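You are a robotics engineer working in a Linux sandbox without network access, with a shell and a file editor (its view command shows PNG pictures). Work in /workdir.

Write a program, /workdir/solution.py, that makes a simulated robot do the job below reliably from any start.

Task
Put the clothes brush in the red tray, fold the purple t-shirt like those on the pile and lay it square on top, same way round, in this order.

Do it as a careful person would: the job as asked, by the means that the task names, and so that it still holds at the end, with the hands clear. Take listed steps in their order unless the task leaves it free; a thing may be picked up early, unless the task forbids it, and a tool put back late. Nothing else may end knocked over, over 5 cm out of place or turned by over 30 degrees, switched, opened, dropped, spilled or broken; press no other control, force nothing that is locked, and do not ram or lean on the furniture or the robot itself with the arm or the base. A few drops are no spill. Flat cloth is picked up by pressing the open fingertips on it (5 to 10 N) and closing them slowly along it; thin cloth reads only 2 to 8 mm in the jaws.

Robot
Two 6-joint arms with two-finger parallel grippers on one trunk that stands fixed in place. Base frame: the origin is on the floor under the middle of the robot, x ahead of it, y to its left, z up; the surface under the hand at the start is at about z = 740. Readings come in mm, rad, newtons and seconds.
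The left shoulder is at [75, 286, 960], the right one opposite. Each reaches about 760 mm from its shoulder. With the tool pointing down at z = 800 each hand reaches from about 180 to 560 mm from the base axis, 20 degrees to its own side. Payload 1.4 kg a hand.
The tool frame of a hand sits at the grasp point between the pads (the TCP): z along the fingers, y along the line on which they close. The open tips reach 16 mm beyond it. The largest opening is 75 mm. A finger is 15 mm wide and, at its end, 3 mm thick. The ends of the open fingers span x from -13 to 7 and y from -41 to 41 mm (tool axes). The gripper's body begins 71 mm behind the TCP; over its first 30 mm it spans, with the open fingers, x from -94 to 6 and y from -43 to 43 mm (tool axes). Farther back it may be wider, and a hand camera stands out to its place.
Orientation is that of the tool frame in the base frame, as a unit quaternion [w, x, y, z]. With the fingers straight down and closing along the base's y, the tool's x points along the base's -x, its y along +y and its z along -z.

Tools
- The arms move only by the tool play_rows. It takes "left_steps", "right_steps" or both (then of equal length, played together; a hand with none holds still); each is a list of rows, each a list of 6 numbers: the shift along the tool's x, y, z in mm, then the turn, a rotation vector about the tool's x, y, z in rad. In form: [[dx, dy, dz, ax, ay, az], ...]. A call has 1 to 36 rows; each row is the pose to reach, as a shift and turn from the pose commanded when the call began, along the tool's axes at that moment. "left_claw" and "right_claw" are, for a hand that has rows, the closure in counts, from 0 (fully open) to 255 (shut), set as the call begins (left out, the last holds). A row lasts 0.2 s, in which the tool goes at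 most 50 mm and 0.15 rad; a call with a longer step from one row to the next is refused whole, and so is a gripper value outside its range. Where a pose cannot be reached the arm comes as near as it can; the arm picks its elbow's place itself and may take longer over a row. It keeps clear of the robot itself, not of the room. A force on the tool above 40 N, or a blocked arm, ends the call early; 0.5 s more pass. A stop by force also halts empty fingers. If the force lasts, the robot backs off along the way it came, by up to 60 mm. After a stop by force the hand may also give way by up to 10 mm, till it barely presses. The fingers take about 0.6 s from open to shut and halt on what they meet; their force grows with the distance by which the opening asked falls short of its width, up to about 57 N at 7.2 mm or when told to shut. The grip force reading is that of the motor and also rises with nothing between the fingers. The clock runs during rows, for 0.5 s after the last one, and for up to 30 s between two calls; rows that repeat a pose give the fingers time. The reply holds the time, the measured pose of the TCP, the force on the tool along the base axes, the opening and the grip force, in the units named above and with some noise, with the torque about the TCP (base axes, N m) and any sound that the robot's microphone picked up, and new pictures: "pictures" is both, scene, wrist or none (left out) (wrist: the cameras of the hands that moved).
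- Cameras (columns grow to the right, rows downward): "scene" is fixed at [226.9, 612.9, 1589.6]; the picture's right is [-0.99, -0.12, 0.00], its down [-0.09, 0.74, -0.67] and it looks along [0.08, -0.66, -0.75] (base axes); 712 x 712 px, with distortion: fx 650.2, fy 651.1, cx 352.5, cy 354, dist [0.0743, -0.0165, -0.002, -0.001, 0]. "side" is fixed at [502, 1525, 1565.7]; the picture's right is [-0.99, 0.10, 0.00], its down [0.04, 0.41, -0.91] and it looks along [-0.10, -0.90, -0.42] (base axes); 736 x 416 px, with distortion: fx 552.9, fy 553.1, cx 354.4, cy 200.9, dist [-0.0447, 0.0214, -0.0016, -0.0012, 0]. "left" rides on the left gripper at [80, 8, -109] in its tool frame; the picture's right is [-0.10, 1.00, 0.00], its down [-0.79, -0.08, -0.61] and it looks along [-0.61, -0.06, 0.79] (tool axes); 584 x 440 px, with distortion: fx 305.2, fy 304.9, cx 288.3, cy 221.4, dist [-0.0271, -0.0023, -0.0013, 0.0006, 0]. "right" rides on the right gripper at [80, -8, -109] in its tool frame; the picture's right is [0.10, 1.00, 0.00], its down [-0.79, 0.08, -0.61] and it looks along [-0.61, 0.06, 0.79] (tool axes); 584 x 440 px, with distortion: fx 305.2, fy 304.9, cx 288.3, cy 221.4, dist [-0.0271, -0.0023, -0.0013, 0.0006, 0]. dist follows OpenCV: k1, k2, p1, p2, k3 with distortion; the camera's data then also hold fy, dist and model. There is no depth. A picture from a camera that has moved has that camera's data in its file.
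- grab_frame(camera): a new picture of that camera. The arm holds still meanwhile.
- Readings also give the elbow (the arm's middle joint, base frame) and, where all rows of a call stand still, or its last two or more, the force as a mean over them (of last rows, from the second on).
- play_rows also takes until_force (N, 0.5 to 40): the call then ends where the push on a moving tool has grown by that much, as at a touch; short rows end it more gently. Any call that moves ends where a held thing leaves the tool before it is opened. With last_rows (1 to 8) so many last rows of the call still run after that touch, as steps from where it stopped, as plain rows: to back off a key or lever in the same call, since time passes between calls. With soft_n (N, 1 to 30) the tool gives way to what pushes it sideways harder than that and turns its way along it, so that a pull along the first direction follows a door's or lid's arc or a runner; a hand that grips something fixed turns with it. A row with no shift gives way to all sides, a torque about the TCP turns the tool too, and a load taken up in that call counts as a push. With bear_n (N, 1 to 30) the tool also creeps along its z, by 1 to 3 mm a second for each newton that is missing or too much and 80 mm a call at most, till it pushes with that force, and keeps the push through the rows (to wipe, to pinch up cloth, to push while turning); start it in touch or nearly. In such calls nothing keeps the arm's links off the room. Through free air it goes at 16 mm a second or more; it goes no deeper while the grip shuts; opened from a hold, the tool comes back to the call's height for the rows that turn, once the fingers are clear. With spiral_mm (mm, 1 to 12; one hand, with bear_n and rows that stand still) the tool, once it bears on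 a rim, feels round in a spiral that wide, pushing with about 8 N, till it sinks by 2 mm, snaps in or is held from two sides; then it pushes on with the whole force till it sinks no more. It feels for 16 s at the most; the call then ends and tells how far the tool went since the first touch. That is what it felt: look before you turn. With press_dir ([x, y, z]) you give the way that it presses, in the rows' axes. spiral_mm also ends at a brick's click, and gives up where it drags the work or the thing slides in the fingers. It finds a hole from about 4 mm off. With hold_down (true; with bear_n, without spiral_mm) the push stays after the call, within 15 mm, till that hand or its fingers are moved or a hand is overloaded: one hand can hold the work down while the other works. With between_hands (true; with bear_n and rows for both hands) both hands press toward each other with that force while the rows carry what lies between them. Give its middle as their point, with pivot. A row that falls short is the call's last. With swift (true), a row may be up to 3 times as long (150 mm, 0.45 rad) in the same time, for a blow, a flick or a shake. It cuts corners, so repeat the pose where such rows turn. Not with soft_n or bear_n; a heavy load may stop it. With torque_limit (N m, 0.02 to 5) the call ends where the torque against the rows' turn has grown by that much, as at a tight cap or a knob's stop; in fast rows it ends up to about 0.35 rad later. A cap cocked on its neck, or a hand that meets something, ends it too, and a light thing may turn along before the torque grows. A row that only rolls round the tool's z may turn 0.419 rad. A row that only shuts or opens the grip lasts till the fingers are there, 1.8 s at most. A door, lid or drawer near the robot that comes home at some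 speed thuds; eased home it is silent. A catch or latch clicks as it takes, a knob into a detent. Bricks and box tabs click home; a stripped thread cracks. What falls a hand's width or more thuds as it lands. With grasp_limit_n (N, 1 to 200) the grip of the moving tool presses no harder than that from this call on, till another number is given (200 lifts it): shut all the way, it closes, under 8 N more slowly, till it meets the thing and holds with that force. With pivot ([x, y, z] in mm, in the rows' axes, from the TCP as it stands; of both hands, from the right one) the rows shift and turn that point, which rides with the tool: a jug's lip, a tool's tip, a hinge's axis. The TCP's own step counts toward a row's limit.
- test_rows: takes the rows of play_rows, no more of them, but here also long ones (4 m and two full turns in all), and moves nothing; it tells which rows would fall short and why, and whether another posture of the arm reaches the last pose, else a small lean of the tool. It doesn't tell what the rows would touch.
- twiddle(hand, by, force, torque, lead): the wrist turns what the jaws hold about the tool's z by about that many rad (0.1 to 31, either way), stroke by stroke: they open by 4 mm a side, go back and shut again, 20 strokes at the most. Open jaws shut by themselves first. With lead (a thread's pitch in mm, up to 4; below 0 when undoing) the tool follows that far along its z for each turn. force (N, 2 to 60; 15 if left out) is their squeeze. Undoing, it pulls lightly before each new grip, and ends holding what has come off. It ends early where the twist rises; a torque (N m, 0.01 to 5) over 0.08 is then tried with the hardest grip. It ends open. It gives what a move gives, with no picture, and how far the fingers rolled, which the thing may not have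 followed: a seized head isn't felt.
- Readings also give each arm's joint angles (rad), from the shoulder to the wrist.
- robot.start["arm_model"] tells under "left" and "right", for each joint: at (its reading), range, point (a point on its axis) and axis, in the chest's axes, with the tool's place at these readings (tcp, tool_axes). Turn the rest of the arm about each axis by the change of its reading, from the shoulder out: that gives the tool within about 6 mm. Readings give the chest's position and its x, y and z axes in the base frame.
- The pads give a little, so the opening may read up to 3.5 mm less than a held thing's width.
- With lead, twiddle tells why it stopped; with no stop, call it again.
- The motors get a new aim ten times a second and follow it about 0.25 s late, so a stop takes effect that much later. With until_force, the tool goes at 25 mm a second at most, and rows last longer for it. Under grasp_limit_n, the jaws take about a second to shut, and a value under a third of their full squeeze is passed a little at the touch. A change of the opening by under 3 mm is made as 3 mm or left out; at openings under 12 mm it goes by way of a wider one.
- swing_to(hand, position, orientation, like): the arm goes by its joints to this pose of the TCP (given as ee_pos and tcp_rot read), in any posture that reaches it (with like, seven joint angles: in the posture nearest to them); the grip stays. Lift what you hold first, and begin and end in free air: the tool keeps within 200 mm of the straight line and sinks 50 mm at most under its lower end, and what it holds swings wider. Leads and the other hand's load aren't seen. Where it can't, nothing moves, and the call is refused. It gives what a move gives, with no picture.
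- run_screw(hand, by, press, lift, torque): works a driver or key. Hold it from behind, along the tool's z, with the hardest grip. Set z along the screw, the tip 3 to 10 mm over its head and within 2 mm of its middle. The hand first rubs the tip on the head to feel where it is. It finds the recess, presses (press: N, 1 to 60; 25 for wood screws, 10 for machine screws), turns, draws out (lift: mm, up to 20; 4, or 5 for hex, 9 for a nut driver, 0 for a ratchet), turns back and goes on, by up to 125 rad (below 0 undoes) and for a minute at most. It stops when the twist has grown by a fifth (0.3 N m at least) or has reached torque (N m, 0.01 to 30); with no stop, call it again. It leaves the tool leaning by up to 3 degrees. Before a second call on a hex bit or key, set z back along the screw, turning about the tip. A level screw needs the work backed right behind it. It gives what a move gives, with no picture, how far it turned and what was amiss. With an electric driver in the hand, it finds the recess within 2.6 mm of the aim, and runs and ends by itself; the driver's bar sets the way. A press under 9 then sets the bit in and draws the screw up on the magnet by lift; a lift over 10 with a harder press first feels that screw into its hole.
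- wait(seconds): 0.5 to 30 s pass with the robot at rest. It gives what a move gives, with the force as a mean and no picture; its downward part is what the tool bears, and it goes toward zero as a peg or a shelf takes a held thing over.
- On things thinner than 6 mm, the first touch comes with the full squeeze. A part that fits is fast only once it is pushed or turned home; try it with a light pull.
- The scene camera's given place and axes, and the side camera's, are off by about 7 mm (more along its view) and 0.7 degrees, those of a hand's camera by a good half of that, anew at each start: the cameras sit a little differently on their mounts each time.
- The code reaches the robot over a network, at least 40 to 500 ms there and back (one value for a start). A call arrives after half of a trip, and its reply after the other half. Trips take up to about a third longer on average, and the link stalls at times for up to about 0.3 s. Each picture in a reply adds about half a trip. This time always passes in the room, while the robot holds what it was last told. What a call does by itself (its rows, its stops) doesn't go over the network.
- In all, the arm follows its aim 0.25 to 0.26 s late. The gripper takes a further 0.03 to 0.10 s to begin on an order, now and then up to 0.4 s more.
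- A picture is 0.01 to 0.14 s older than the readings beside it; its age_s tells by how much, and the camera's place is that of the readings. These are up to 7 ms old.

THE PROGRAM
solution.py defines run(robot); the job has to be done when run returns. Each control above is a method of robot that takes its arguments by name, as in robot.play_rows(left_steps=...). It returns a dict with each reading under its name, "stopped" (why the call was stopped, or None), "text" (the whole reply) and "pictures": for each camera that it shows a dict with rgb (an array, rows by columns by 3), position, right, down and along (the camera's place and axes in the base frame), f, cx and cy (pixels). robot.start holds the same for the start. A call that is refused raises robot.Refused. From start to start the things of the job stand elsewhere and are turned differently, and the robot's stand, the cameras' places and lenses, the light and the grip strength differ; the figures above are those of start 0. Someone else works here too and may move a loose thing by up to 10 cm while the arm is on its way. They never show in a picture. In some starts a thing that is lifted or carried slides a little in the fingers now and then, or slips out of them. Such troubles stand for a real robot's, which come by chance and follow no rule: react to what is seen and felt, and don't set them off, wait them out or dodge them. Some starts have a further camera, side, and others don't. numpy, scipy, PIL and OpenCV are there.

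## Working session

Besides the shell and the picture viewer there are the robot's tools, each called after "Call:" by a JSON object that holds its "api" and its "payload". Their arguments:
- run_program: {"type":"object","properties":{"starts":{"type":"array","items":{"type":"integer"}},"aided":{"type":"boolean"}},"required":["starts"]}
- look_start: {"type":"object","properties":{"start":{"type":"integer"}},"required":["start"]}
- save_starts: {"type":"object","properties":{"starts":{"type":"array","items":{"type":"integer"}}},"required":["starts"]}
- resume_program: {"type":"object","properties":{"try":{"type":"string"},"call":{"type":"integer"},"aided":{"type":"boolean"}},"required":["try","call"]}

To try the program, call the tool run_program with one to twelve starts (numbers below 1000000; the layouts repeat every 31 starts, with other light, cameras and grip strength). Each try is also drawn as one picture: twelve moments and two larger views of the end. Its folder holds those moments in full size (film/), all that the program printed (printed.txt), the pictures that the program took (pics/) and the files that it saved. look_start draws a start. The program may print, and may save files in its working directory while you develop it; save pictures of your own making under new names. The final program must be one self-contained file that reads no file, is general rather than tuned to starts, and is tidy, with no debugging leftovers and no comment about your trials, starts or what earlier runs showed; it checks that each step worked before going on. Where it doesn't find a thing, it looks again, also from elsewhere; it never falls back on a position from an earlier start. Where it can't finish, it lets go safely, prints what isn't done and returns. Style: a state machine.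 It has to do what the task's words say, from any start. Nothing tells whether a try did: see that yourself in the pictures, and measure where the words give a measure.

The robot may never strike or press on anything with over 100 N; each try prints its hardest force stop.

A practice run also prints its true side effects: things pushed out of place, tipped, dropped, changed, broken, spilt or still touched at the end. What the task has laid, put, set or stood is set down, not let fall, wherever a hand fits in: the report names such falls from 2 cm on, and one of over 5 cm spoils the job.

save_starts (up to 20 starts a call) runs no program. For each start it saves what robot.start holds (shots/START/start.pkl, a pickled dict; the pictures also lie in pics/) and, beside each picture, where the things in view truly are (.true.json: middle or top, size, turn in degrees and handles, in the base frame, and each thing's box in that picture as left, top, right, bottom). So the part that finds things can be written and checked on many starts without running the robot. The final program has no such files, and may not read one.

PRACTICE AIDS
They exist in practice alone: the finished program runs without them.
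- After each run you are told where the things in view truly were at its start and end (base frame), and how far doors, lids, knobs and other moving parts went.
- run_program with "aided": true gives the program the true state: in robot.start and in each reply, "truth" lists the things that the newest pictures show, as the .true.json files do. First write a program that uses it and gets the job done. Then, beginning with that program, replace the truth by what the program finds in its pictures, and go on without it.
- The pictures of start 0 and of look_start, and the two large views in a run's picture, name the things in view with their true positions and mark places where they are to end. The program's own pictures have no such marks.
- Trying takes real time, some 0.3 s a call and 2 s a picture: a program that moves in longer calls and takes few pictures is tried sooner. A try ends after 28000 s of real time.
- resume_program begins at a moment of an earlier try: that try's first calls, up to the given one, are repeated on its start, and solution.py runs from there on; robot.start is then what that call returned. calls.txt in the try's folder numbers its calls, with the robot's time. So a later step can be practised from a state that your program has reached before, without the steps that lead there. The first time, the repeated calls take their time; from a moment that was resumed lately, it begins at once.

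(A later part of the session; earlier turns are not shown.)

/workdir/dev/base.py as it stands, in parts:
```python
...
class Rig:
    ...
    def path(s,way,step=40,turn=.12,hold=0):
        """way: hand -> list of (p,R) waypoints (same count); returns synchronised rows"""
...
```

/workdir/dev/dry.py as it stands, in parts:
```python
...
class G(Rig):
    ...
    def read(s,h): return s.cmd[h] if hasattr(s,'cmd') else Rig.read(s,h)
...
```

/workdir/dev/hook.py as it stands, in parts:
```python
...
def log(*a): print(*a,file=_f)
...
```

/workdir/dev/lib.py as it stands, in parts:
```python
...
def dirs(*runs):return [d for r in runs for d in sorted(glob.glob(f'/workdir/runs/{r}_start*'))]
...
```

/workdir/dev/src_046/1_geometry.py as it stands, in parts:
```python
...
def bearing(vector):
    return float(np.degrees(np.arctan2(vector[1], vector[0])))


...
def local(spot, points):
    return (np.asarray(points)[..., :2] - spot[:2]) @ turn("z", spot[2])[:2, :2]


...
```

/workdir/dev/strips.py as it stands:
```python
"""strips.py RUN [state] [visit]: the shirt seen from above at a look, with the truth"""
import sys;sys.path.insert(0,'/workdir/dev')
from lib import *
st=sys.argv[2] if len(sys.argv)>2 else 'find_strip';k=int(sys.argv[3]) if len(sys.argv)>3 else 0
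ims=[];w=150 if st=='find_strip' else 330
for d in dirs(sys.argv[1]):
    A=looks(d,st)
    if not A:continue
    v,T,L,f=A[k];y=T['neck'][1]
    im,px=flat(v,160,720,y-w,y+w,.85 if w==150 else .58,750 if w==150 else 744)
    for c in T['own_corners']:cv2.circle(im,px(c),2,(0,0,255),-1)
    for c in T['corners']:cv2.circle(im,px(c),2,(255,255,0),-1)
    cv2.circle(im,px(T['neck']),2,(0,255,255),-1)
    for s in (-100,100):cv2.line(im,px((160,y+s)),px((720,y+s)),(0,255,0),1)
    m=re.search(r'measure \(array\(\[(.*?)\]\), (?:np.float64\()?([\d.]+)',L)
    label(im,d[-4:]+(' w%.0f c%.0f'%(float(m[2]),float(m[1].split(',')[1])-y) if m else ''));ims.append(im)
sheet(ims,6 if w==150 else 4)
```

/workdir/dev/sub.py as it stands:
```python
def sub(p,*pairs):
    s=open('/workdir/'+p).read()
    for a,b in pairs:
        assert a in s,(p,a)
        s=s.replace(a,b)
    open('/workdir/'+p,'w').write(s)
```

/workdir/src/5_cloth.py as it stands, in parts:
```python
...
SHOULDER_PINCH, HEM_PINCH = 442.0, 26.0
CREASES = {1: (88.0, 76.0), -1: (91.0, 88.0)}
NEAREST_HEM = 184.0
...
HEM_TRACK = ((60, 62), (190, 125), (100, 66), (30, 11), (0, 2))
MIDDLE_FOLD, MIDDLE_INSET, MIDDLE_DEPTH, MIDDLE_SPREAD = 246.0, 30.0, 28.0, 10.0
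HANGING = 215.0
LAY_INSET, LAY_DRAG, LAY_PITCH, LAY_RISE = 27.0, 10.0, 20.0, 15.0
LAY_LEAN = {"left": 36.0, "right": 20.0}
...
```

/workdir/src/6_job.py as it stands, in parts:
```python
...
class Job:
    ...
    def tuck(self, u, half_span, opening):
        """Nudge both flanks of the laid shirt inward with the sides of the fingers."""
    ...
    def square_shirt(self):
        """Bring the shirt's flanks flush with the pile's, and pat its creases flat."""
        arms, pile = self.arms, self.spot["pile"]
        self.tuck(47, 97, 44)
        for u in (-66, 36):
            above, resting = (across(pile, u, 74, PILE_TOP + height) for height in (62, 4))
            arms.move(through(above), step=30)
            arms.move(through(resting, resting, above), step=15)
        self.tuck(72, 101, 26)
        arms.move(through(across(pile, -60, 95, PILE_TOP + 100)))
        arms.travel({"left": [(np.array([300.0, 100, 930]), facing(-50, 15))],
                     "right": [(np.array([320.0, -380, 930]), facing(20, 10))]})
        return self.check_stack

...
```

Call:
{"api": "run_program", "payload": {"starts": [2129,2130,2131,2132,2133,2134,2135,2136,2137,2138,2139,2140], "aided": true}}

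```text
start 2129: the program ran to its end; ended at 246 s after 126 calls; force stops 0; side effects: none; picture: runs/046_start2129/film.png
truly, at the start (base frame, mm): clothes brush middle [645.0, -378.0, 757.0], turned 109.0 degrees; red tray top [315.0, 345.0, 744.0], turned -90.0 degrees; purple t-shirt middle [444.0, 10.0, 742.0], its own corners (two of the hem, then the upper outer ends) [[184.0, 192.0, 742.0], [184.0, -172.0, 743.0], [571.0, -265.0, 743.0], [571.0, 284.0, 743.0]], the middle of its top edge [668.0, 10.0, 742.0], 100% lying open; folded purple t-shirt middle [323.0, -406.0, 771.0], turned -87.0 degrees; folded purple t-shirt middle [321.0, -401.0, 750.0], turned -90.0 degrees; red tray middle [315.0, 345.0, 754.0], turned -90.0 degrees
truly, at the end (base frame, mm): clothes brush middle [314.0, 343.0, 761.0], turned 87.0 degrees; red tray top [315.0, 345.0, 744.0], turned -90.0 degrees; purple t-shirt middle [322.0, -392.0, 792.0], its own corners (two of the hem, then the upper outer ends) [[446.0, -363.0, 787.0], [456.0, -445.0, 789.0], [367.0, -333.0, 796.0], [383.0, -423.0, 789.0]], the middle of its top edge [436.0, -395.0, 788.0], 27% lying open; folded purple t-shirt middle [330.0, -389.0, 771.0], turned -87.0 degrees; folded purple t-shirt middle [330.0, -392.0, 750.0], turned -88.0 degrees; red tray middle [315.0, 345.0, 754.0], turned -90.0 degrees
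Done.
t 245.3

start 2130: the program ran to its end; ended at 263 s after 142 calls; force stops 0; side effects: none; picture: runs/046_start2130/film.png
truly, at the start (base frame, mm): clothes brush middle [694.0, -274.0, 757.0], turned -179.0 degrees; red tray top [365.0, 395.0, 744.0], turned -90.0 degrees; purple t-shirt middle [494.0, 60.0, 742.0], its own corners (two of the hem, then the upper outer ends) [[234.0, 242.0, 742.0], [234.0, -122.0, 743.0], [621.0, -215.0, 743.0], [621.0, 334.0, 743.0]], the middle of its top edge [718.0, 60.0, 742.0], 100% lying open; folded purple t-shirt middle [377.0, -351.0, 771.0], turned -93.0 degrees; folded purple t-shirt middle [375.0, -351.0, 750.0], turned -96.0 degrees; red tray middle [365.0, 395.0, 754.0], turned -90.0 degrees
truly, at the end (base frame, mm): clothes brush middle [364.0, 392.0, 761.0], turned 89.0 degrees; red tray top [365.0, 395.0, 744.0], turned -90.0 degrees; purple t-shirt middle [367.0, -339.0, 794.0], its own corners (two of the hem, then the upper outer ends) [[488.0, -273.0, 790.0], [473.0, -398.0, 793.0], [408.0, -317.0, 787.0], [442.0, -362.0, 790.0]], the middle of its top edge [480.0, -343.0, 783.0], 27% lying open; red tray middle [365.0, 395.0, 754.0], turned -90.0 degrees; folded purple t-shirt middle [378.0, -343.0, 771.0], turned -93.0 degrees; folded purple t-shirt middle [374.0, -350.0, 750.0], turned -96.0 degrees
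Done.
t 262.9

start 2131: the program ran to its end; ended at 293 s after 126 calls; force stops 0; side effects: none; picture: runs/046_start2131/film.png
truly, at the start (base frame, mm): clothes brush middle [625.0, -340.0, 757.0], turned 141.0 degrees; red tray top [315.0, 345.0, 744.0], turned -90.0 degrees; purple t-shirt middle [444.0, 10.0, 742.0], its own corners (two of the hem, then the upper outer ends) [[184.0, 192.0, 742.0], [184.0, -172.0, 743.0], [571.0, -265.0, 743.0], [571.0, 284.0, 743.0]], the middle of its top edge [668.0, 10.0, 742.0], 100% lying open; red tray middle [315.0, 345.0, 754.0], turned -90.0 degrees; folded purple t-shirt middle [335.0, -364.0, 771.0], turned -81.0 degrees; folded purple t-shirt middle [335.0, -354.0, 750.0], turned -83.0 degrees
truly, at the end (base frame, mm): clothes brush middle [317.0, 344.0, 761.0], turned 91.0 degrees; red tray top [315.0, 345.0, 744.0], turned -90.0 degrees; purple t-shirt middle [327.0, -344.0, 795.0], its own corners (two of the hem, then the upper outer ends) [[428.0, -271.0, 788.0], [444.0, -373.0, 789.0], [369.0, -292.0, 808.0], [399.0, -373.0, 798.0]], the middle of its top edge [449.0, -336.0, 783.0], 27% lying open; red tray middle [315.0, 345.0, 754.0], turned -90.0 degrees; folded purple t-shirt middle [333.0, -345.0, 771.0], turned -82.0 degrees; folded purple t-shirt middle [333.0, -343.0, 750.0], turned -84.0 degrees
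Done.
t 290.8

start 2132: the program ran to its end; ended at 271 s after 135 calls; force stops 0; side effects: none; picture: runs/046_start2132/film.png
truly, at the start (base frame, mm): clothes brush middle [668.0, -212.0, 757.0], turned 177.0 degrees; red tray top [365.0, 445.0, 744.0], turned -90.0 degrees; purple t-shirt middle [494.0, 110.0, 742.0], its own corners (two of the hem, then the upper outer ends) [[234.0, 292.0, 742.0], [234.0, -72.0, 743.0], [621.0, -165.0, 743.0], [621.0, 384.0, 743.0]], the middle of its top edge [718.0, 110.0, 742.0], 100% lying open; folded purple t-shirt middle [378.0, -277.0, 771.0], turned -99.0 degrees; folded purple t-shirt middle [376.0, -280.0, 750.0], turned -101.0 degrees; red tray middle [365.0, 445.0, 754.0], turned -90.0 degrees
truly, at the end (base frame, mm): clothes brush middle [360.0, 440.0, 761.0], turned 92.0 degrees; red tray top [365.0, 445.0, 744.0], turned -90.0 degrees; purple t-shirt middle [368.0, -266.0, 793.0], its own corners (two of the hem, then the upper outer ends) [[521.0, -204.0, 798.0], [467.0, -325.0, 789.0], [418.0, -251.0, 792.0], [428.0, -299.0, 794.0]], the middle of its top edge [482.0, -286.0, 785.0], 28% lying open; red tray middle [365.0, 445.0, 754.0], turned -90.0 degrees; folded purple t-shirt middle [377.0, -266.0, 771.0], turned -99.0 degrees
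Done.
t 269.7

start 2133: the program ran to its end; ended at 289 s after 142 calls; force stops 0; side effects: none; picture: runs/046_start2133/film.png
truly, at the start (base frame, mm): clothes brush middle [741.0, -464.0, 757.0], turned 170.0 degrees; red tray top [315.0, 295.0, 744.0], turned -90.0 degrees; purple t-shirt middle [444.0, -40.0, 742.0], its own corners (two of the hem, then the upper outer ends) [[184.0, 142.0, 742.0], [184.0, -222.0, 743.0], [571.0, -315.0, 743.0], [571.0, 234.0, 743.0]], the middle of its top edge [668.0, -40.0, 742.0], 100% lying open; folded purple t-shirt middle [350.0, -478.0, 771.0], turned -116.0 degrees; folded purple t-shirt middle [349.0, -469.0, 750.0], turned -119.0 degrees; red tray middle [315.0, 295.0, 754.0], turned -90.0 degrees
truly, at the end (base frame, mm): clothes brush middle [316.0, 295.0, 761.0], turned -90.0 degrees; red tray top [315.0, 295.0, 744.0], turned -90.0 degrees; purple t-shirt middle [340.0, -469.0, 792.0], its own corners (two of the hem, then the upper outer ends) [[489.0, -451.0, 787.0], [411.0, -597.0, 790.0], [414.0, -464.0, 795.0], [389.0, -492.0, 786.0]], the middle of its top edge [431.0, -546.0, 783.0], 29% lying open; folded purple t-shirt middle [354.0, -464.0, 771.0], turned -117.0 degrees; folded purple t-shirt middle [349.0, -462.0, 750.0], turned -118.0 degrees; red tray middle [315.0, 295.0, 754.0], turned -90.0 degrees
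Done.
t 287.8

start 2134: the program ran to its end; ended at 240 s after 126 calls; force stops 0; side effects: none; picture: runs/046_start2134/film.png
truly, at the start (base frame, mm): clothes brush middle [693.0, -445.0, 757.0], turned 32.0 degrees; red tray top [315.0, 295.0, 744.0], turned -90.0 degrees; purple t-shirt middle [444.0, -40.0, 742.0], its own corners (two of the hem, then the upper outer ends) [[184.0, 142.0, 742.0], [184.0, -222.0, 743.0], [571.0, -315.0, 743.0], [571.0, 234.0, 743.0]], the middle of its top edge [668.0, -40.0, 742.0], 100% lying open; folded purple t-shirt middle [324.0, -458.0, 771.0], turned -86.0 degrees; folded purple t-shirt middle [324.0, -452.0, 750.0], turned -89.0 degrees; red tray middle [315.0, 295.0, 754.0], turned -90.0 degrees
truly, at the end (base frame, mm): clothes brush middle [315.0, 293.0, 761.0], turned 90.0 degrees; red tray top [315.0, 295.0, 744.0], turned -90.0 degrees; purple t-shirt middle [326.0, -457.0, 794.0], its own corners (two of the hem, then the upper outer ends) [[449.0, -409.0, 788.0], [445.0, -534.0, 785.0], [396.0, -419.0, 803.0], [370.0, -500.0, 792.0]], the middle of its top edge [445.0, -455.0, 785.0], 27% lying open; folded purple t-shirt middle [336.0, -449.0, 771.0], turned -93.0 degrees; folded purple t-shirt middle [331.0, -457.0, 750.0], turned -94.0 degrees; red tray middle [315.0, 295.0, 754.0], turned -90.0 degrees
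Done.
t 239.2

start 2135: the program ran to its end; ended at 250 s after 126 calls; force stops 0; side effects: none; picture: runs/046_start2135/film.png
truly, at the start (base frame, mm): clothes brush middle [686.0, -221.0, 757.0], turned -138.0 degrees; red tray top [315.0, 445.0, 744.0], turned -90.0 degrees; purple t-shirt middle [444.0, 110.0, 742.0], its own corners (two of the hem, then the upper outer ends) [[184.0, 292.0, 742.0], [184.0, -72.0, 743.0], [571.0, -165.0, 743.0], [571.0, 384.0, 743.0]], the middle of its top edge [668.0, 110.0, 742.0], 100% lying open; red tray middle [315.0, 445.0, 754.0], turned -90.0 degrees; folded purple t-shirt middle [368.0, -321.0, 771.0], turned -92.0 degrees; folded purple t-shirt middle [365.0, -320.0, 750.0], turned -95.0 degrees
truly, at the end (base frame, mm): clothes brush middle [313.0, 447.0, 761.0], turned -90.0 degrees; red tray top [315.0, 445.0, 744.0], turned -90.0 degrees; purple t-shirt middle [364.0, -315.0, 793.0], its own corners (two of the hem, then the upper outer ends) [[480.0, -279.0, 787.0], [472.0, -331.0, 786.0], [448.0, -278.0, 799.0], [412.0, -380.0, 797.0]], the middle of its top edge [477.0, -336.0, 785.0], 26% lying open; red tray middle [315.0, 445.0, 754.0], turned -90.0 degrees; folded purple t-shirt middle [368.0, -306.0, 771.0], turned -94.0 degrees; folded purple t-shirt middle [365.0, -313.0, 750.0], turned -95.0 degrees
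Done.
t 249.1

start 2136: the program ran to its end; ended at 277 s after 126 calls; force stops 0; side effects: none; picture: runs/046_start2136/film.png
truly, at the start (base frame, mm): clothes brush middle [631.0, -391.0, 757.0], turned 55.0 degrees; red tray top [315.0, 345.0, 744.0], turned -90.0 degrees; purple t-shirt middle [444.0, 10.0, 742.0], its own corners (two of the hem, then the upper outer ends) [[184.0, 192.0, 742.0], [184.0, -172.0, 743.0], [571.0, -265.0, 743.0], [571.0, 284.0, 743.0]], the middle of its top edge [668.0, 10.0, 742.0], 100% lying open; folded purple t-shirt middle [310.0, -350.0, 771.0], turned -91.0 degrees; folded purple t-shirt middle [307.0, -348.0, 750.0], turned -93.0 degrees; red tray middle [315.0, 345.0, 754.0], turned -90.0 degrees
truly, at the end (base frame, mm): clothes brush middle [319.0, 343.0, 761.0], turned 87.0 degrees; red tray top [315.0, 345.0, 744.0], turned -90.0 degrees; purple t-shirt middle [303.0, -344.0, 794.0], its own corners (two of the hem, then the upper outer ends) [[427.0, -327.0, 786.0], [417.0, -399.0, 786.0], [366.0, -326.0, 802.0], [357.0, -391.0, 792.0]], the middle of its top edge [416.0, -346.0, 788.0], 26% lying open; folded purple t-shirt middle [314.0, -343.0, 771.0], turned -95.0 degrees; folded purple t-shirt middle [308.0, -351.0, 750.0], turned -96.0 degrees; red tray middle [315.0, 345.0, 754.0], turned -90.0 degrees
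Done.
t 275.8

start 2137: the program ran to its end; ended at 232 s after 129 calls; force stops 0; side effects: none; picture: runs/046_start2137/film.png
truly, at the start (base frame, mm): clothes brush middle [582.0, -345.0, 757.0], turned -12.0 degrees; red tray top [315.0, 345.0, 744.0], turned -90.0 degrees; purple t-shirt middle [444.0, 10.0, 742.0], its own corners (two of the hem, then the upper outer ends) [[184.0, 192.0, 742.0], [184.0, -172.0, 743.0], [571.0, -265.0, 743.0], [571.0, 284.0, 743.0]], the middle of its top edge [668.0, 10.0, 742.0], 100% lying open; folded purple t-shirt middle [324.0, -419.0, 771.0], turned -82.0 degrees; folded purple t-shirt middle [324.0, -411.0, 750.0], turned -85.0 degrees; red tray middle [315.0, 345.0, 754.0], turned -90.0 degrees
truly, at the end (base frame, mm): clothes brush middle [318.0, 343.0, 761.0], turned -84.0 degrees; red tray top [315.0, 345.0, 744.0], turned -90.0 degrees; purple t-shirt middle [317.0, -411.0, 793.0], its own corners (two of the hem, then the upper outer ends) [[418.0, -290.0, 786.0], [446.0, -435.0, 789.0], [380.0, -373.0, 791.0], [382.0, -437.0, 791.0]], the middle of its top edge [433.0, -395.0, 784.0], 27% lying open; folded purple t-shirt middle [327.0, -407.0, 771.0], turned -82.0 degrees; folded purple t-shirt middle [328.0, -406.0, 750.0], turned -84.0 degrees; red tray middle [315.0, 345.0, 754.0], turned -90.0 degrees
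Done.
t 232.0

start 2138: the program ran to its end; ended at 272 s after 125 calls; force stops 0; side effects: none; picture: runs/046_start2138/film.png
truly, at the start (base frame, mm): clothes brush middle [662.0, -455.0, 757.0], turned -54.0 degrees; red tray top [315.0, 245.0, 744.0], turned -90.0 degrees; purple t-shirt middle [444.0, -90.0, 742.0], its own corners (two of the hem, then the upper outer ends) [[184.0, 92.0, 742.0], [184.0, -272.0, 743.0], [571.0, -365.0, 743.0], [571.0, 184.0, 743.0]], the middle of its top edge [668.0, -90.0, 742.0], 100% lying open; folded purple t-shirt middle [411.0, -516.0, 771.0], turned -74.0 degrees; folded purple t-shirt middle [410.0, -507.0, 750.0], turned -77.0 degrees; red tray middle [315.0, 245.0, 754.0], turned -90.0 degrees
truly, at the end (base frame, mm): clothes brush middle [314.0, 244.0, 761.0], turned -93.0 degrees; red tray top [315.0, 245.0, 744.0], turned -90.0 degrees; purple t-shirt middle [386.0, -521.0, 792.0], its own corners (two of the hem, then the upper outer ends) [[491.0, -436.0, 789.0], [509.0, -559.0, 786.0], [460.0, -482.0, 788.0], [448.0, -531.0, 787.0]], the middle of its top edge [504.0, -517.0, 786.0], 28% lying open; red tray middle [315.0, 245.0, 754.0], turned -90.0 degrees
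Done.
t 270.6

start 2139: the program ran to its end; ended at 280 s after 140 calls; force stops 0; side effects: none; picture: runs/046_start2139/film.png
truly, at the start (base frame, mm): clothes brush middle [711.0, -438.0, 757.0], turned -27.0 degrees; red tray top [315.0, 295.0, 744.0], turned -90.0 degrees; purple t-shirt middle [444.0, -40.0, 742.0], its own corners (two of the hem, then the upper outer ends) [[184.0, 142.0, 742.0], [184.0, -222.0, 743.0], [571.0, -315.0, 743.0], [571.0, 234.0, 743.0]], the middle of its top edge [668.0, -40.0, 742.0], 100% lying open; folded purple t-shirt middle [428.0, -477.0, 771.0], turned -96.0 degrees; folded purple t-shirt middle [425.0, -478.0, 750.0], turned -99.0 degrees; red tray middle [315.0, 295.0, 754.0], turned -90.0 degrees
truly, at the end (base frame, mm): clothes brush middle [316.0, 294.0, 761.0], turned -91.0 degrees; red tray top [315.0, 295.0, 744.0], turned -90.0 degrees; purple t-shirt middle [420.0, -462.0, 793.0], its own corners (two of the hem, then the upper outer ends) [[554.0, -425.0, 786.0], [532.0, -545.0, 785.0], [500.0, -434.0, 792.0], [468.0, -494.0, 786.0]], the middle of its top edge [533.0, -476.0, 787.0], 28% lying open; folded purple t-shirt middle [430.0, -459.0, 771.0], turned -97.0 degrees; folded purple t-shirt middle [427.0, -467.0, 750.0], turned -98.0 degrees; red tray middle [315.0, 295.0, 754.0], turned -90.0 degrees
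turn_brush: the brush has been moved
Done.
t 279.0

start 2140: the program ran to its end; ended at 289 s after 146 calls; force stops 0; side effects: none; picture: runs/046_start2140/film.png
truly, at the start (base frame, mm): clothes brush middle [625.0, -345.0, 757.0], turned 123.0 degrees; red tray top [315.0, 445.0, 744.0], turned -90.0 degrees; purple t-shirt middle [444.0, 110.0, 742.0], its own corners (two of the hem, then the upper outer ends) [[184.0, 292.0, 742.0], [184.0, -72.0, 743.0], [571.0, -165.0, 743.0], [571.0, 384.0, 743.0]], the middle of its top edge [668.0, 110.0, 742.0], 100% lying open; folded purple t-shirt middle [356.0, -301.0, 771.0], turned -107.0 degrees; folded purple t-shirt middle [355.0, -299.0, 750.0], turned -109.0 degrees; red tray middle [315.0, 445.0, 754.0], turned -90.0 degrees
truly, at the end (base frame, mm): clothes brush middle [315.0, 443.0, 761.0], turned 96.0 degrees; red tray top [315.0, 445.0, 744.0], turned -90.0 degrees; purple t-shirt middle [352.0, -271.0, 794.0], its own corners (two of the hem, then the upper outer ends) [[484.0, -255.0, 782.0], [456.0, -318.0, 786.0], [413.0, -238.0, 795.0], [401.0, -333.0, 799.0]], the middle of its top edge [469.0, -298.0, 784.0], 26% lying open; red tray middle [315.0, 445.0, 754.0], turned -90.0 degrees; folded purple t-shirt middle [357.0, -281.0, 771.0], turned -104.0 degrees; folded purple t-shirt middle [354.0, -286.0, 750.0], turned -107.0 degrees
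Done.
t 287.6
```

```bash
cd /workdir; python3 dev/hems.py 046; python3 dev/widths.py 046; python3 dev/creases.py 046; python3 dev/tops.py 046 >/dev/null; cp view/a.png view/b.png; python3 dev/strips.py 046
```

```text
046 2129      L strip w 156 v    8  -18 du   0   0 | end v   27  -54 u  117  124 z 787 789 | 
046 2130      R strip w 153 v   29   -9 du   2   5 | end v   77  -47 u  105   98 z 790 793 | 
046 2131      L strip w 155 v   12   -3 du  -1  -6 | end v   59  -43 u  104  106 z 788 789 | 
046 2132      R strip w 172 v   14  -14 du  -5   8 | end v   80  -46 u  133   96 z 799 790 | 
046 2133      L strip w 183 v   26  -31 du  -4  -1 | end v   82  -77 u  112  113 z 787 792 | 
046 2134      L strip w 161 v    3   -3 du   1   7 | end v   54  -69 u  109  115 z 788 786 | 
046 2135      R strip w 154 v    0   10 du  -7  10 | end v   38  -14 u  109  105 z 788 786 | 
046 2136      L strip w 155 v   -4    0 du   3   4 | end v   28  -44 u  111  108 z 786 786 | 
046 2137      L strip w 181 v   25  -19 du  -9  -5 | end v  105  -38 u  104  114 z 786 788 | 
046 2138      L strip w 176 v   15  -11 du  -3  -1 | end v   58  -62 u  102  103 z 786 786 | 
046 2139      L strip w 171 v   22  -13 du  -5   1 | end v   56  -64 u  118  113 z 786 786 | 
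046 2140      R strip w 151 v  -18    3 du  -4   1 | end v   56  -11 u  117  105 z 782 786 | 
      w-95 w-50 w0 w50 w85 | box left right | far near | strip top | out l r far
{
   2129 [ 189  197  205  210  205  212  108 -104  126 -115  174  818    6    3   14] neck [106.  -4.]
   2130 [ 201  206  216  220  214  224  114 -110  122 -119  172  814    8    3   14] neck [102.   8.]
   2131 [ 185  190  199  207  205  211  100 -111  120 -116  173  815   10    4   13] neck [116.  -7.]
   2132 [ 203  207  216  219  215  220  106 -114  134 -124  183  811    4    2   30] neck [106.  -6.]
   2133 [ 197  203  217  224  229  231  111 -120  121 -120  183  815   12    3   19] neck [106. -28.]
   2134 [ 189  196  206  214  212  217  106 -111  133 -126  182  814    6    8   16] neck [108.   8.]
   2135 [ 174  186  202  203  195  206   89 -117  121 -117  164  814    2    5   16] neck [112. -19.]
   2136 [ 185  197  212  218  208  220   96 -124  118 -128  172  816    5    7   11] neck [101.   8.]
   2137 [ 190  200  214  221  219  221  108 -113  129 -118  177  817    6    3   21] neck [106.   2.]
   2138 [ 185  196  211  218  212  219   88 -131  118 -126  179  814    5    6   10] neck [106. -23.]
   2139 [ 188  197  210  218  211  219  106 -113  118 -124  176  813    5    8   14] neck [105.   2.]
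   2140 [ 188  197  206  215  207  216  106 -110  132 -123  165  812   12    2   15] neck [114.  11.]
   mean [ 190  198  210  216  211  218  103 -115  124 -122  175  814    7    5   16]
046 2129  1        99   87 |   92   87 |   93   85 |   75   82 final far   94   90 near   90   86
046 2130 -1 draw   89   92 |   89   88 |   90   80 |   86   82 final far  101   90 near   98   87
046 2131  1       101   84 |   92   85 |   89   86 |   73   89 final far  110   91 near   98   78
046 2132 -1 draw   99   93 |   99   86 |  101   85 |   90   84 final far   96  107 near   91  102
046 2133  1       103   84 |   99   86 |   96   86 |   93   93 final far  130   82 near  116   68
046 2134  1        91  100 |   88   93 |   92   95 |   79   92 final far   88  116 near   68   96
046 2135 -1        87   96 |   85   92 |   79   77 |   75   68 final far  104   99 near   83   78
046 2136  1        87   99 |   80   96 |   78   93 |   65   99 final far   90  101 near   76   87
046 2137  1        92   92 |   89   92 |   86   91 |   83   94 final far  103  109 near   84   91
046 2138  1       101   86 |   99   86 |   96   82 |   91   80 final far  112   87 near  101   77
046 2139  1        91   89 |   88   89 |   89   89 |   83   89 final far   94  107 near   77   90
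046 2140 -1        85   96 |   81   92 |   80   88 |   70   80 final far  102   95 near   90   83
```

View /workdir/view/b.png

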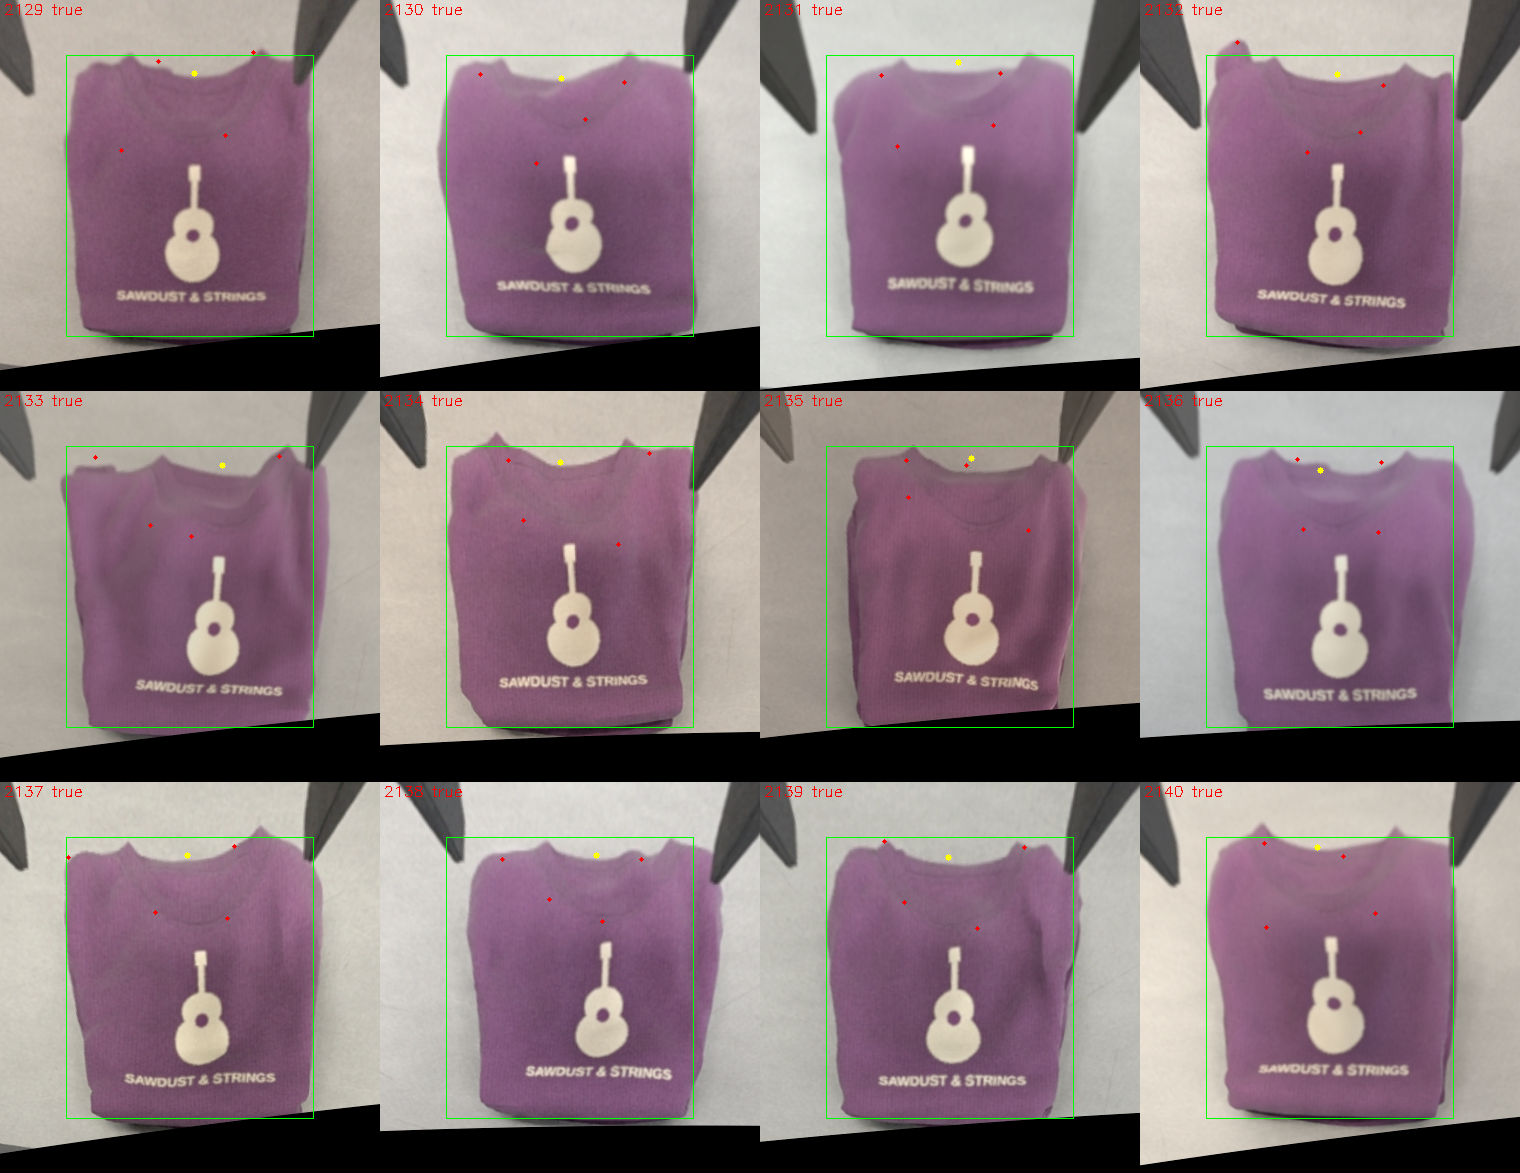

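```bash
cd /workdir; cat > dev/skew.py <<'E'
import sys,pickle;sys.path.insert(0,'dev')
from lib import *
R=[]
for d in dirs(*sys.argv[1:]):
    o=pickle.load(open(d+'/top0.pkl','rb'));T=o['truth'];L=open(d+'/log.txt').read()
    top=[t for t in T if 'folded' in t['name'] and 'centre' in t and t['centre'][2]>765];sh=[t for t in T if 'neck' in t][0]
    spot=np.r_[top[0]['centre'][:2],top[0]['yaw']+90]
    C=local(spot,np.array(sh['corners']));C=C[np.argsort(C[:,0])]
    A=L.split('STATE fold_onto_pile');S=ast.literal_eval(re.findall(r'truth shirt (\{.*\})',A[-2])[-1]);K=np.array(S['corners'])[:,:2];K=K[np.argsort(K[:,0])]
    m=np.array(re.findall(r'measure \(array\(\[(.*?)\]',L)[-1].split(','),float);true=np.r_[K[:2].mean(0),bearing(K[2:].mean(0)-K[:2].mean(0))]
    tips=re.findall(r'(left|right) tip \[(.*?)\] off \[(.*?)\]',A[-1].split('STATE')[0]);off=np.array([t[2].split() for t in tips],float).reshape(-1,2,3)
    w=re.search(r"calib.*{'left': array\(\[(.*?)\]\), 'right': array\(\[(.*?)\]\)}$",L,re.M)
    r=np.r_[C[2:,1].mean(),C[:2,1].mean(),local(spot,np.array(sh['centre']))[1],local(spot,np.array(sh['neck']))[1],local(spot,o['spot'])[1],o['spot'][2]-spot[2],m[2]-true[2],local(m,K[2:].mean(0))[1],local(m,K[:2].mean(0))[1],local(m,np.array(S['neck']))[1],spot[2]-m[2],1 if "['onceL']" in L else -1]
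    R.append(r);print(d[-13:-10],d[-4:],' '.join('%6.1f'%x for x in r))
R=np.array(R);print('            far   near  cent   neck  estv  estang  stripang sfar shem sneck turn side');print(R.mean(0));print(R.std(0));print(np.corrcoef(R.T)[[0,3]].round(2)*100)
E
python3 dev/skew.py 039 040 045 046
```

```text
039 2098  -10.3    2.5   -1.4    1.5    1.9   -0.5    0.5   -2.1    1.8    3.9    6.3    1.0
039 2099   -0.1    2.1   -0.4   -8.3   -1.5   -0.6    1.8  -14.2    0.9   -3.2    3.5   -1.0
039 2100   -6.0  -10.7   -6.4   -4.4   -4.1    0.2   -2.7   12.6   -9.6   -3.5    4.7    1.0
039 2101   -4.8   -1.8   -3.7   -4.7   -0.4   -0.2    1.7  -14.8   -0.6    1.7    1.7   -1.0
039 2102   -3.3   -1.5   -0.9  -17.3   -0.6    0.0    0.7   -2.9    2.7  -12.1    3.8    1.0
039 2103    3.0    2.7    1.3   -2.7    1.3   -0.1    0.1   -2.8   -2.0   -3.5   -0.1    1.0
039 2104    8.0    3.5    2.8   -7.5    0.6   -0.8    2.5  -18.5    2.0   -6.0    3.7   -1.0
039 2105  -15.2    1.7    0.3   -6.7   -5.3   -1.6   -1.4    7.7   -3.1    3.9    2.8    1.0
039 2106   11.1   -6.4    1.7  -13.5    0.1    0.1   -0.6    3.1   -1.4    4.6    7.7    1.0
039 2107  -13.8   -2.2   -2.9   -2.3   -5.1   -0.3    0.5   -1.7    2.3   -6.4    5.5    1.0
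039 2108    8.1   -1.9    6.0    3.1    2.3   -0.8   -0.2   -4.4   -6.0   -3.1    2.7    1.0
039 2109    6.3    2.9    3.7    2.7    1.8    0.1    1.6  -13.3    0.3    4.7    3.6   -1.0
040 2110    1.2   -4.2    2.5   11.2   -3.0    0.6   -0.8    8.6    2.3    7.2    3.6    1.0
040 2111    0.5   -3.0   -2.0   -8.0   -0.0   -0.6   -1.0    0.3   -7.7  -10.4   -0.7    1.0
040 2112    1.0   -3.0   -1.0  -14.0    2.0    0.1    0.2   -3.1   -1.7  -20.8   -0.5    1.0
040 2113   -7.7   -2.5   -2.6   -4.9   -1.3    1.6    2.8  -16.1    6.6   -0.6    5.8   -1.0
040 2114   -7.0    1.0   -3.0   -9.0   -3.3    0.9    1.3   -9.3    1.4   -9.5   -1.2    1.0
040 2115   -9.0    8.1    0.8    6.9    1.8   -0.2    0.2   -4.9   -3.1   -4.7    3.0   -1.0
040 2116   -1.4    3.0   -0.9   -5.7    4.4   -1.2    2.0  -19.5   -3.3   -1.1   10.3   -1.0
040 2117    5.9  -10.9   -2.3   11.6   -4.7    0.8    0.3    1.4    4.1    1.9    8.1   -1.0
040 2118  -11.9   -3.7   -1.4   19.7   -2.0    0.1    0.0    1.0    1.2   12.0    1.4    1.0
040 2119   -8.7    1.1   -5.8    1.1    0.4   -0.6    1.3  -11.9   -1.2    1.5    1.7   -1.0
040 2120    5.2    3.0    1.7   -7.6   -2.2    0.2    0.2   -2.9   -1.0   -5.6    3.2    1.0
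040 2121  -10.4   -3.7   -3.5   -3.5   -1.2   -0.3   -0.9    0.6   -6.4   -0.9    2.0    1.0
045 2122   -4.2   -6.0   -6.7  -16.1   -2.9    1.5    2.6  -25.6   -3.9  -13.4    3.1   -1.0
045 2123    5.7    0.9    3.0   10.0    2.9   -0.6    1.5  -14.4   -2.2    2.6   13.1   -1.0
045 2124   -0.2    0.1   -3.6  -20.1   -1.5    0.2   -2.5   13.2   -7.1   -5.3    6.3    1.0
045 2125    2.0    1.5    3.0   -7.0   -2.4    1.4   -1.1   14.7    5.6   -7.8    0.5    1.0
045 2126   -7.5   -7.9   -2.4    7.4   -1.8    0.3    0.3   -3.0   -0.9    3.1    1.6    1.0
045 2127   -0.9    2.8   -6.7   -2.3   -1.2    0.1    0.1   -3.9   -3.0   -5.8   10.2   -1.0
045 2128  -21.4   -1.7   -7.5  -15.5    0.6   -0.5   -0.2   -3.6   -5.0  -10.4    7.8   -1.0
045 2141   10.3   -2.7    2.7    7.7    1.1   -0.1   -0.2   -2.4   -4.1   -3.5    2.4    1.0
045 2142    2.2   -0.7   -1.2   -3.3   -0.9   -0.4   -2.5   15.9   -4.4   -5.6   -1.7    1.0
045 2143   -1.8    5.3    3.3   -6.6    3.4   -2.2   -0.2   -0.8   -2.7   -3.0   -2.7    1.0
045 2145    0.0   -4.0    1.0    0.0   -1.4    0.3    0.0   -2.5   -2.3   -6.9   -1.6    1.0
045 2149   -5.2   -2.8    0.3    3.5    1.5   -1.0   -0.1   -2.6   -3.2  -11.8    6.2    1.0
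046 2129   -1.9    3.1    3.1   -3.9    2.1   -1.5    0.0   -2.4   -2.4   -6.6    7.0    1.0
046 2130    2.1   -6.8    4.8    7.9   -1.0    0.2    2.0  -13.6    2.8    1.9    3.6   -1.0
046 2131    2.4   -0.4    1.3   -7.1    2.0    0.5   -0.6    6.2    1.3  -10.2    1.8    1.0
046 2132   -0.7    2.3   -2.2   -6.2   -0.2   -1.4   -0.3    5.0    2.7    6.5    5.1   -1.0
046 2133   -4.2   -3.6   -4.2  -28.3   -1.7   -1.0   -0.2   -1.0   -2.6  -10.3    4.0    1.0
046 2134   -6.2  -10.4   -2.8    8.1   -4.0    0.2   -0.1    3.2    2.1    3.1    0.7    1.0
046 2135  -20.0   -2.9   -6.8  -18.9    1.5   -0.6    0.0   -4.1   -4.0   -7.0    1.8   -1.0
046 2136    2.7   -5.7   -1.6    8.5   -3.8   -0.6    0.5   -0.2    3.7    4.7    0.6    1.0
046 2137   -1.3   -3.7    0.4    2.2   -0.5   -0.3   -2.4   16.3   -3.6    0.8    7.5    1.0
046 2138  -10.6   -2.8   -8.9  -23.2   -8.0   -1.2   -2.0   14.0   -2.8   -6.5    5.8    1.0
046 2139   -4.8    4.7    0.7    1.9    2.6   -1.6    0.3   -1.9    0.4   -1.4    4.6    1.0
046 2140    7.5    5.2    8.4   11.1    8.6   -0.9    1.6   -7.8    4.9   -5.8    3.1   -1.0
            far   near  cent   neck  estv  estang  stripang sfar shem sneck turn side
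[-2.4 -1.2 -0.8 -3.2 -0.5 -0.3  0.1 -2.3 -1.1 -3.1  3.6  0.3]
[ 7.3  4.3  3.7 10.   2.9  0.8  1.3  9.5  3.6  6.3  3.3  1. ]
[[100.   6.  66.  23.  29.  12.  11.  -6.  15.   4.   1.   1.]
 [ 23.  -8.  46. 100.  16.   8.  16.  -6.  31.  60.   0.  -7.]]
```

```bash
cd /workdir; cat > /tmp/e.py <<'E'
import sys;sys.path.insert(0,'dev')
from sub import sub
sub('src/5_cloth.py',("{1: (88.0, 76.0), -1: (91.0, 88.0)}","{1: (87.0, 76.0), -1: (92.0, 87.0)}"),("LAY_RISE = 27.0, 10.0","LAY_RISE = 25.0, 10.0"),("= 246.0, 30.0","= 241.0, 30.0"),("HANGING = 215.0","HANGING = 212.0"))
sub('src/6_job.py',("self.tuck(47, 97, 44)","self.tuck(49, 97, 44)"),("self.tuck(72, 101, 26)","self.tuck(74, 101, 26)"),("for u in (-66, 36):","for u in (-66, 38):"))
E
python3 /tmp/e.py; dev/build.sh exp039; timeout 550 python3 dev/fake.py 2>&1 | grep -v "^t \|Done\.$" | tail -20; cp -r src dev/src_047
```

```text
1411 solution.py
```

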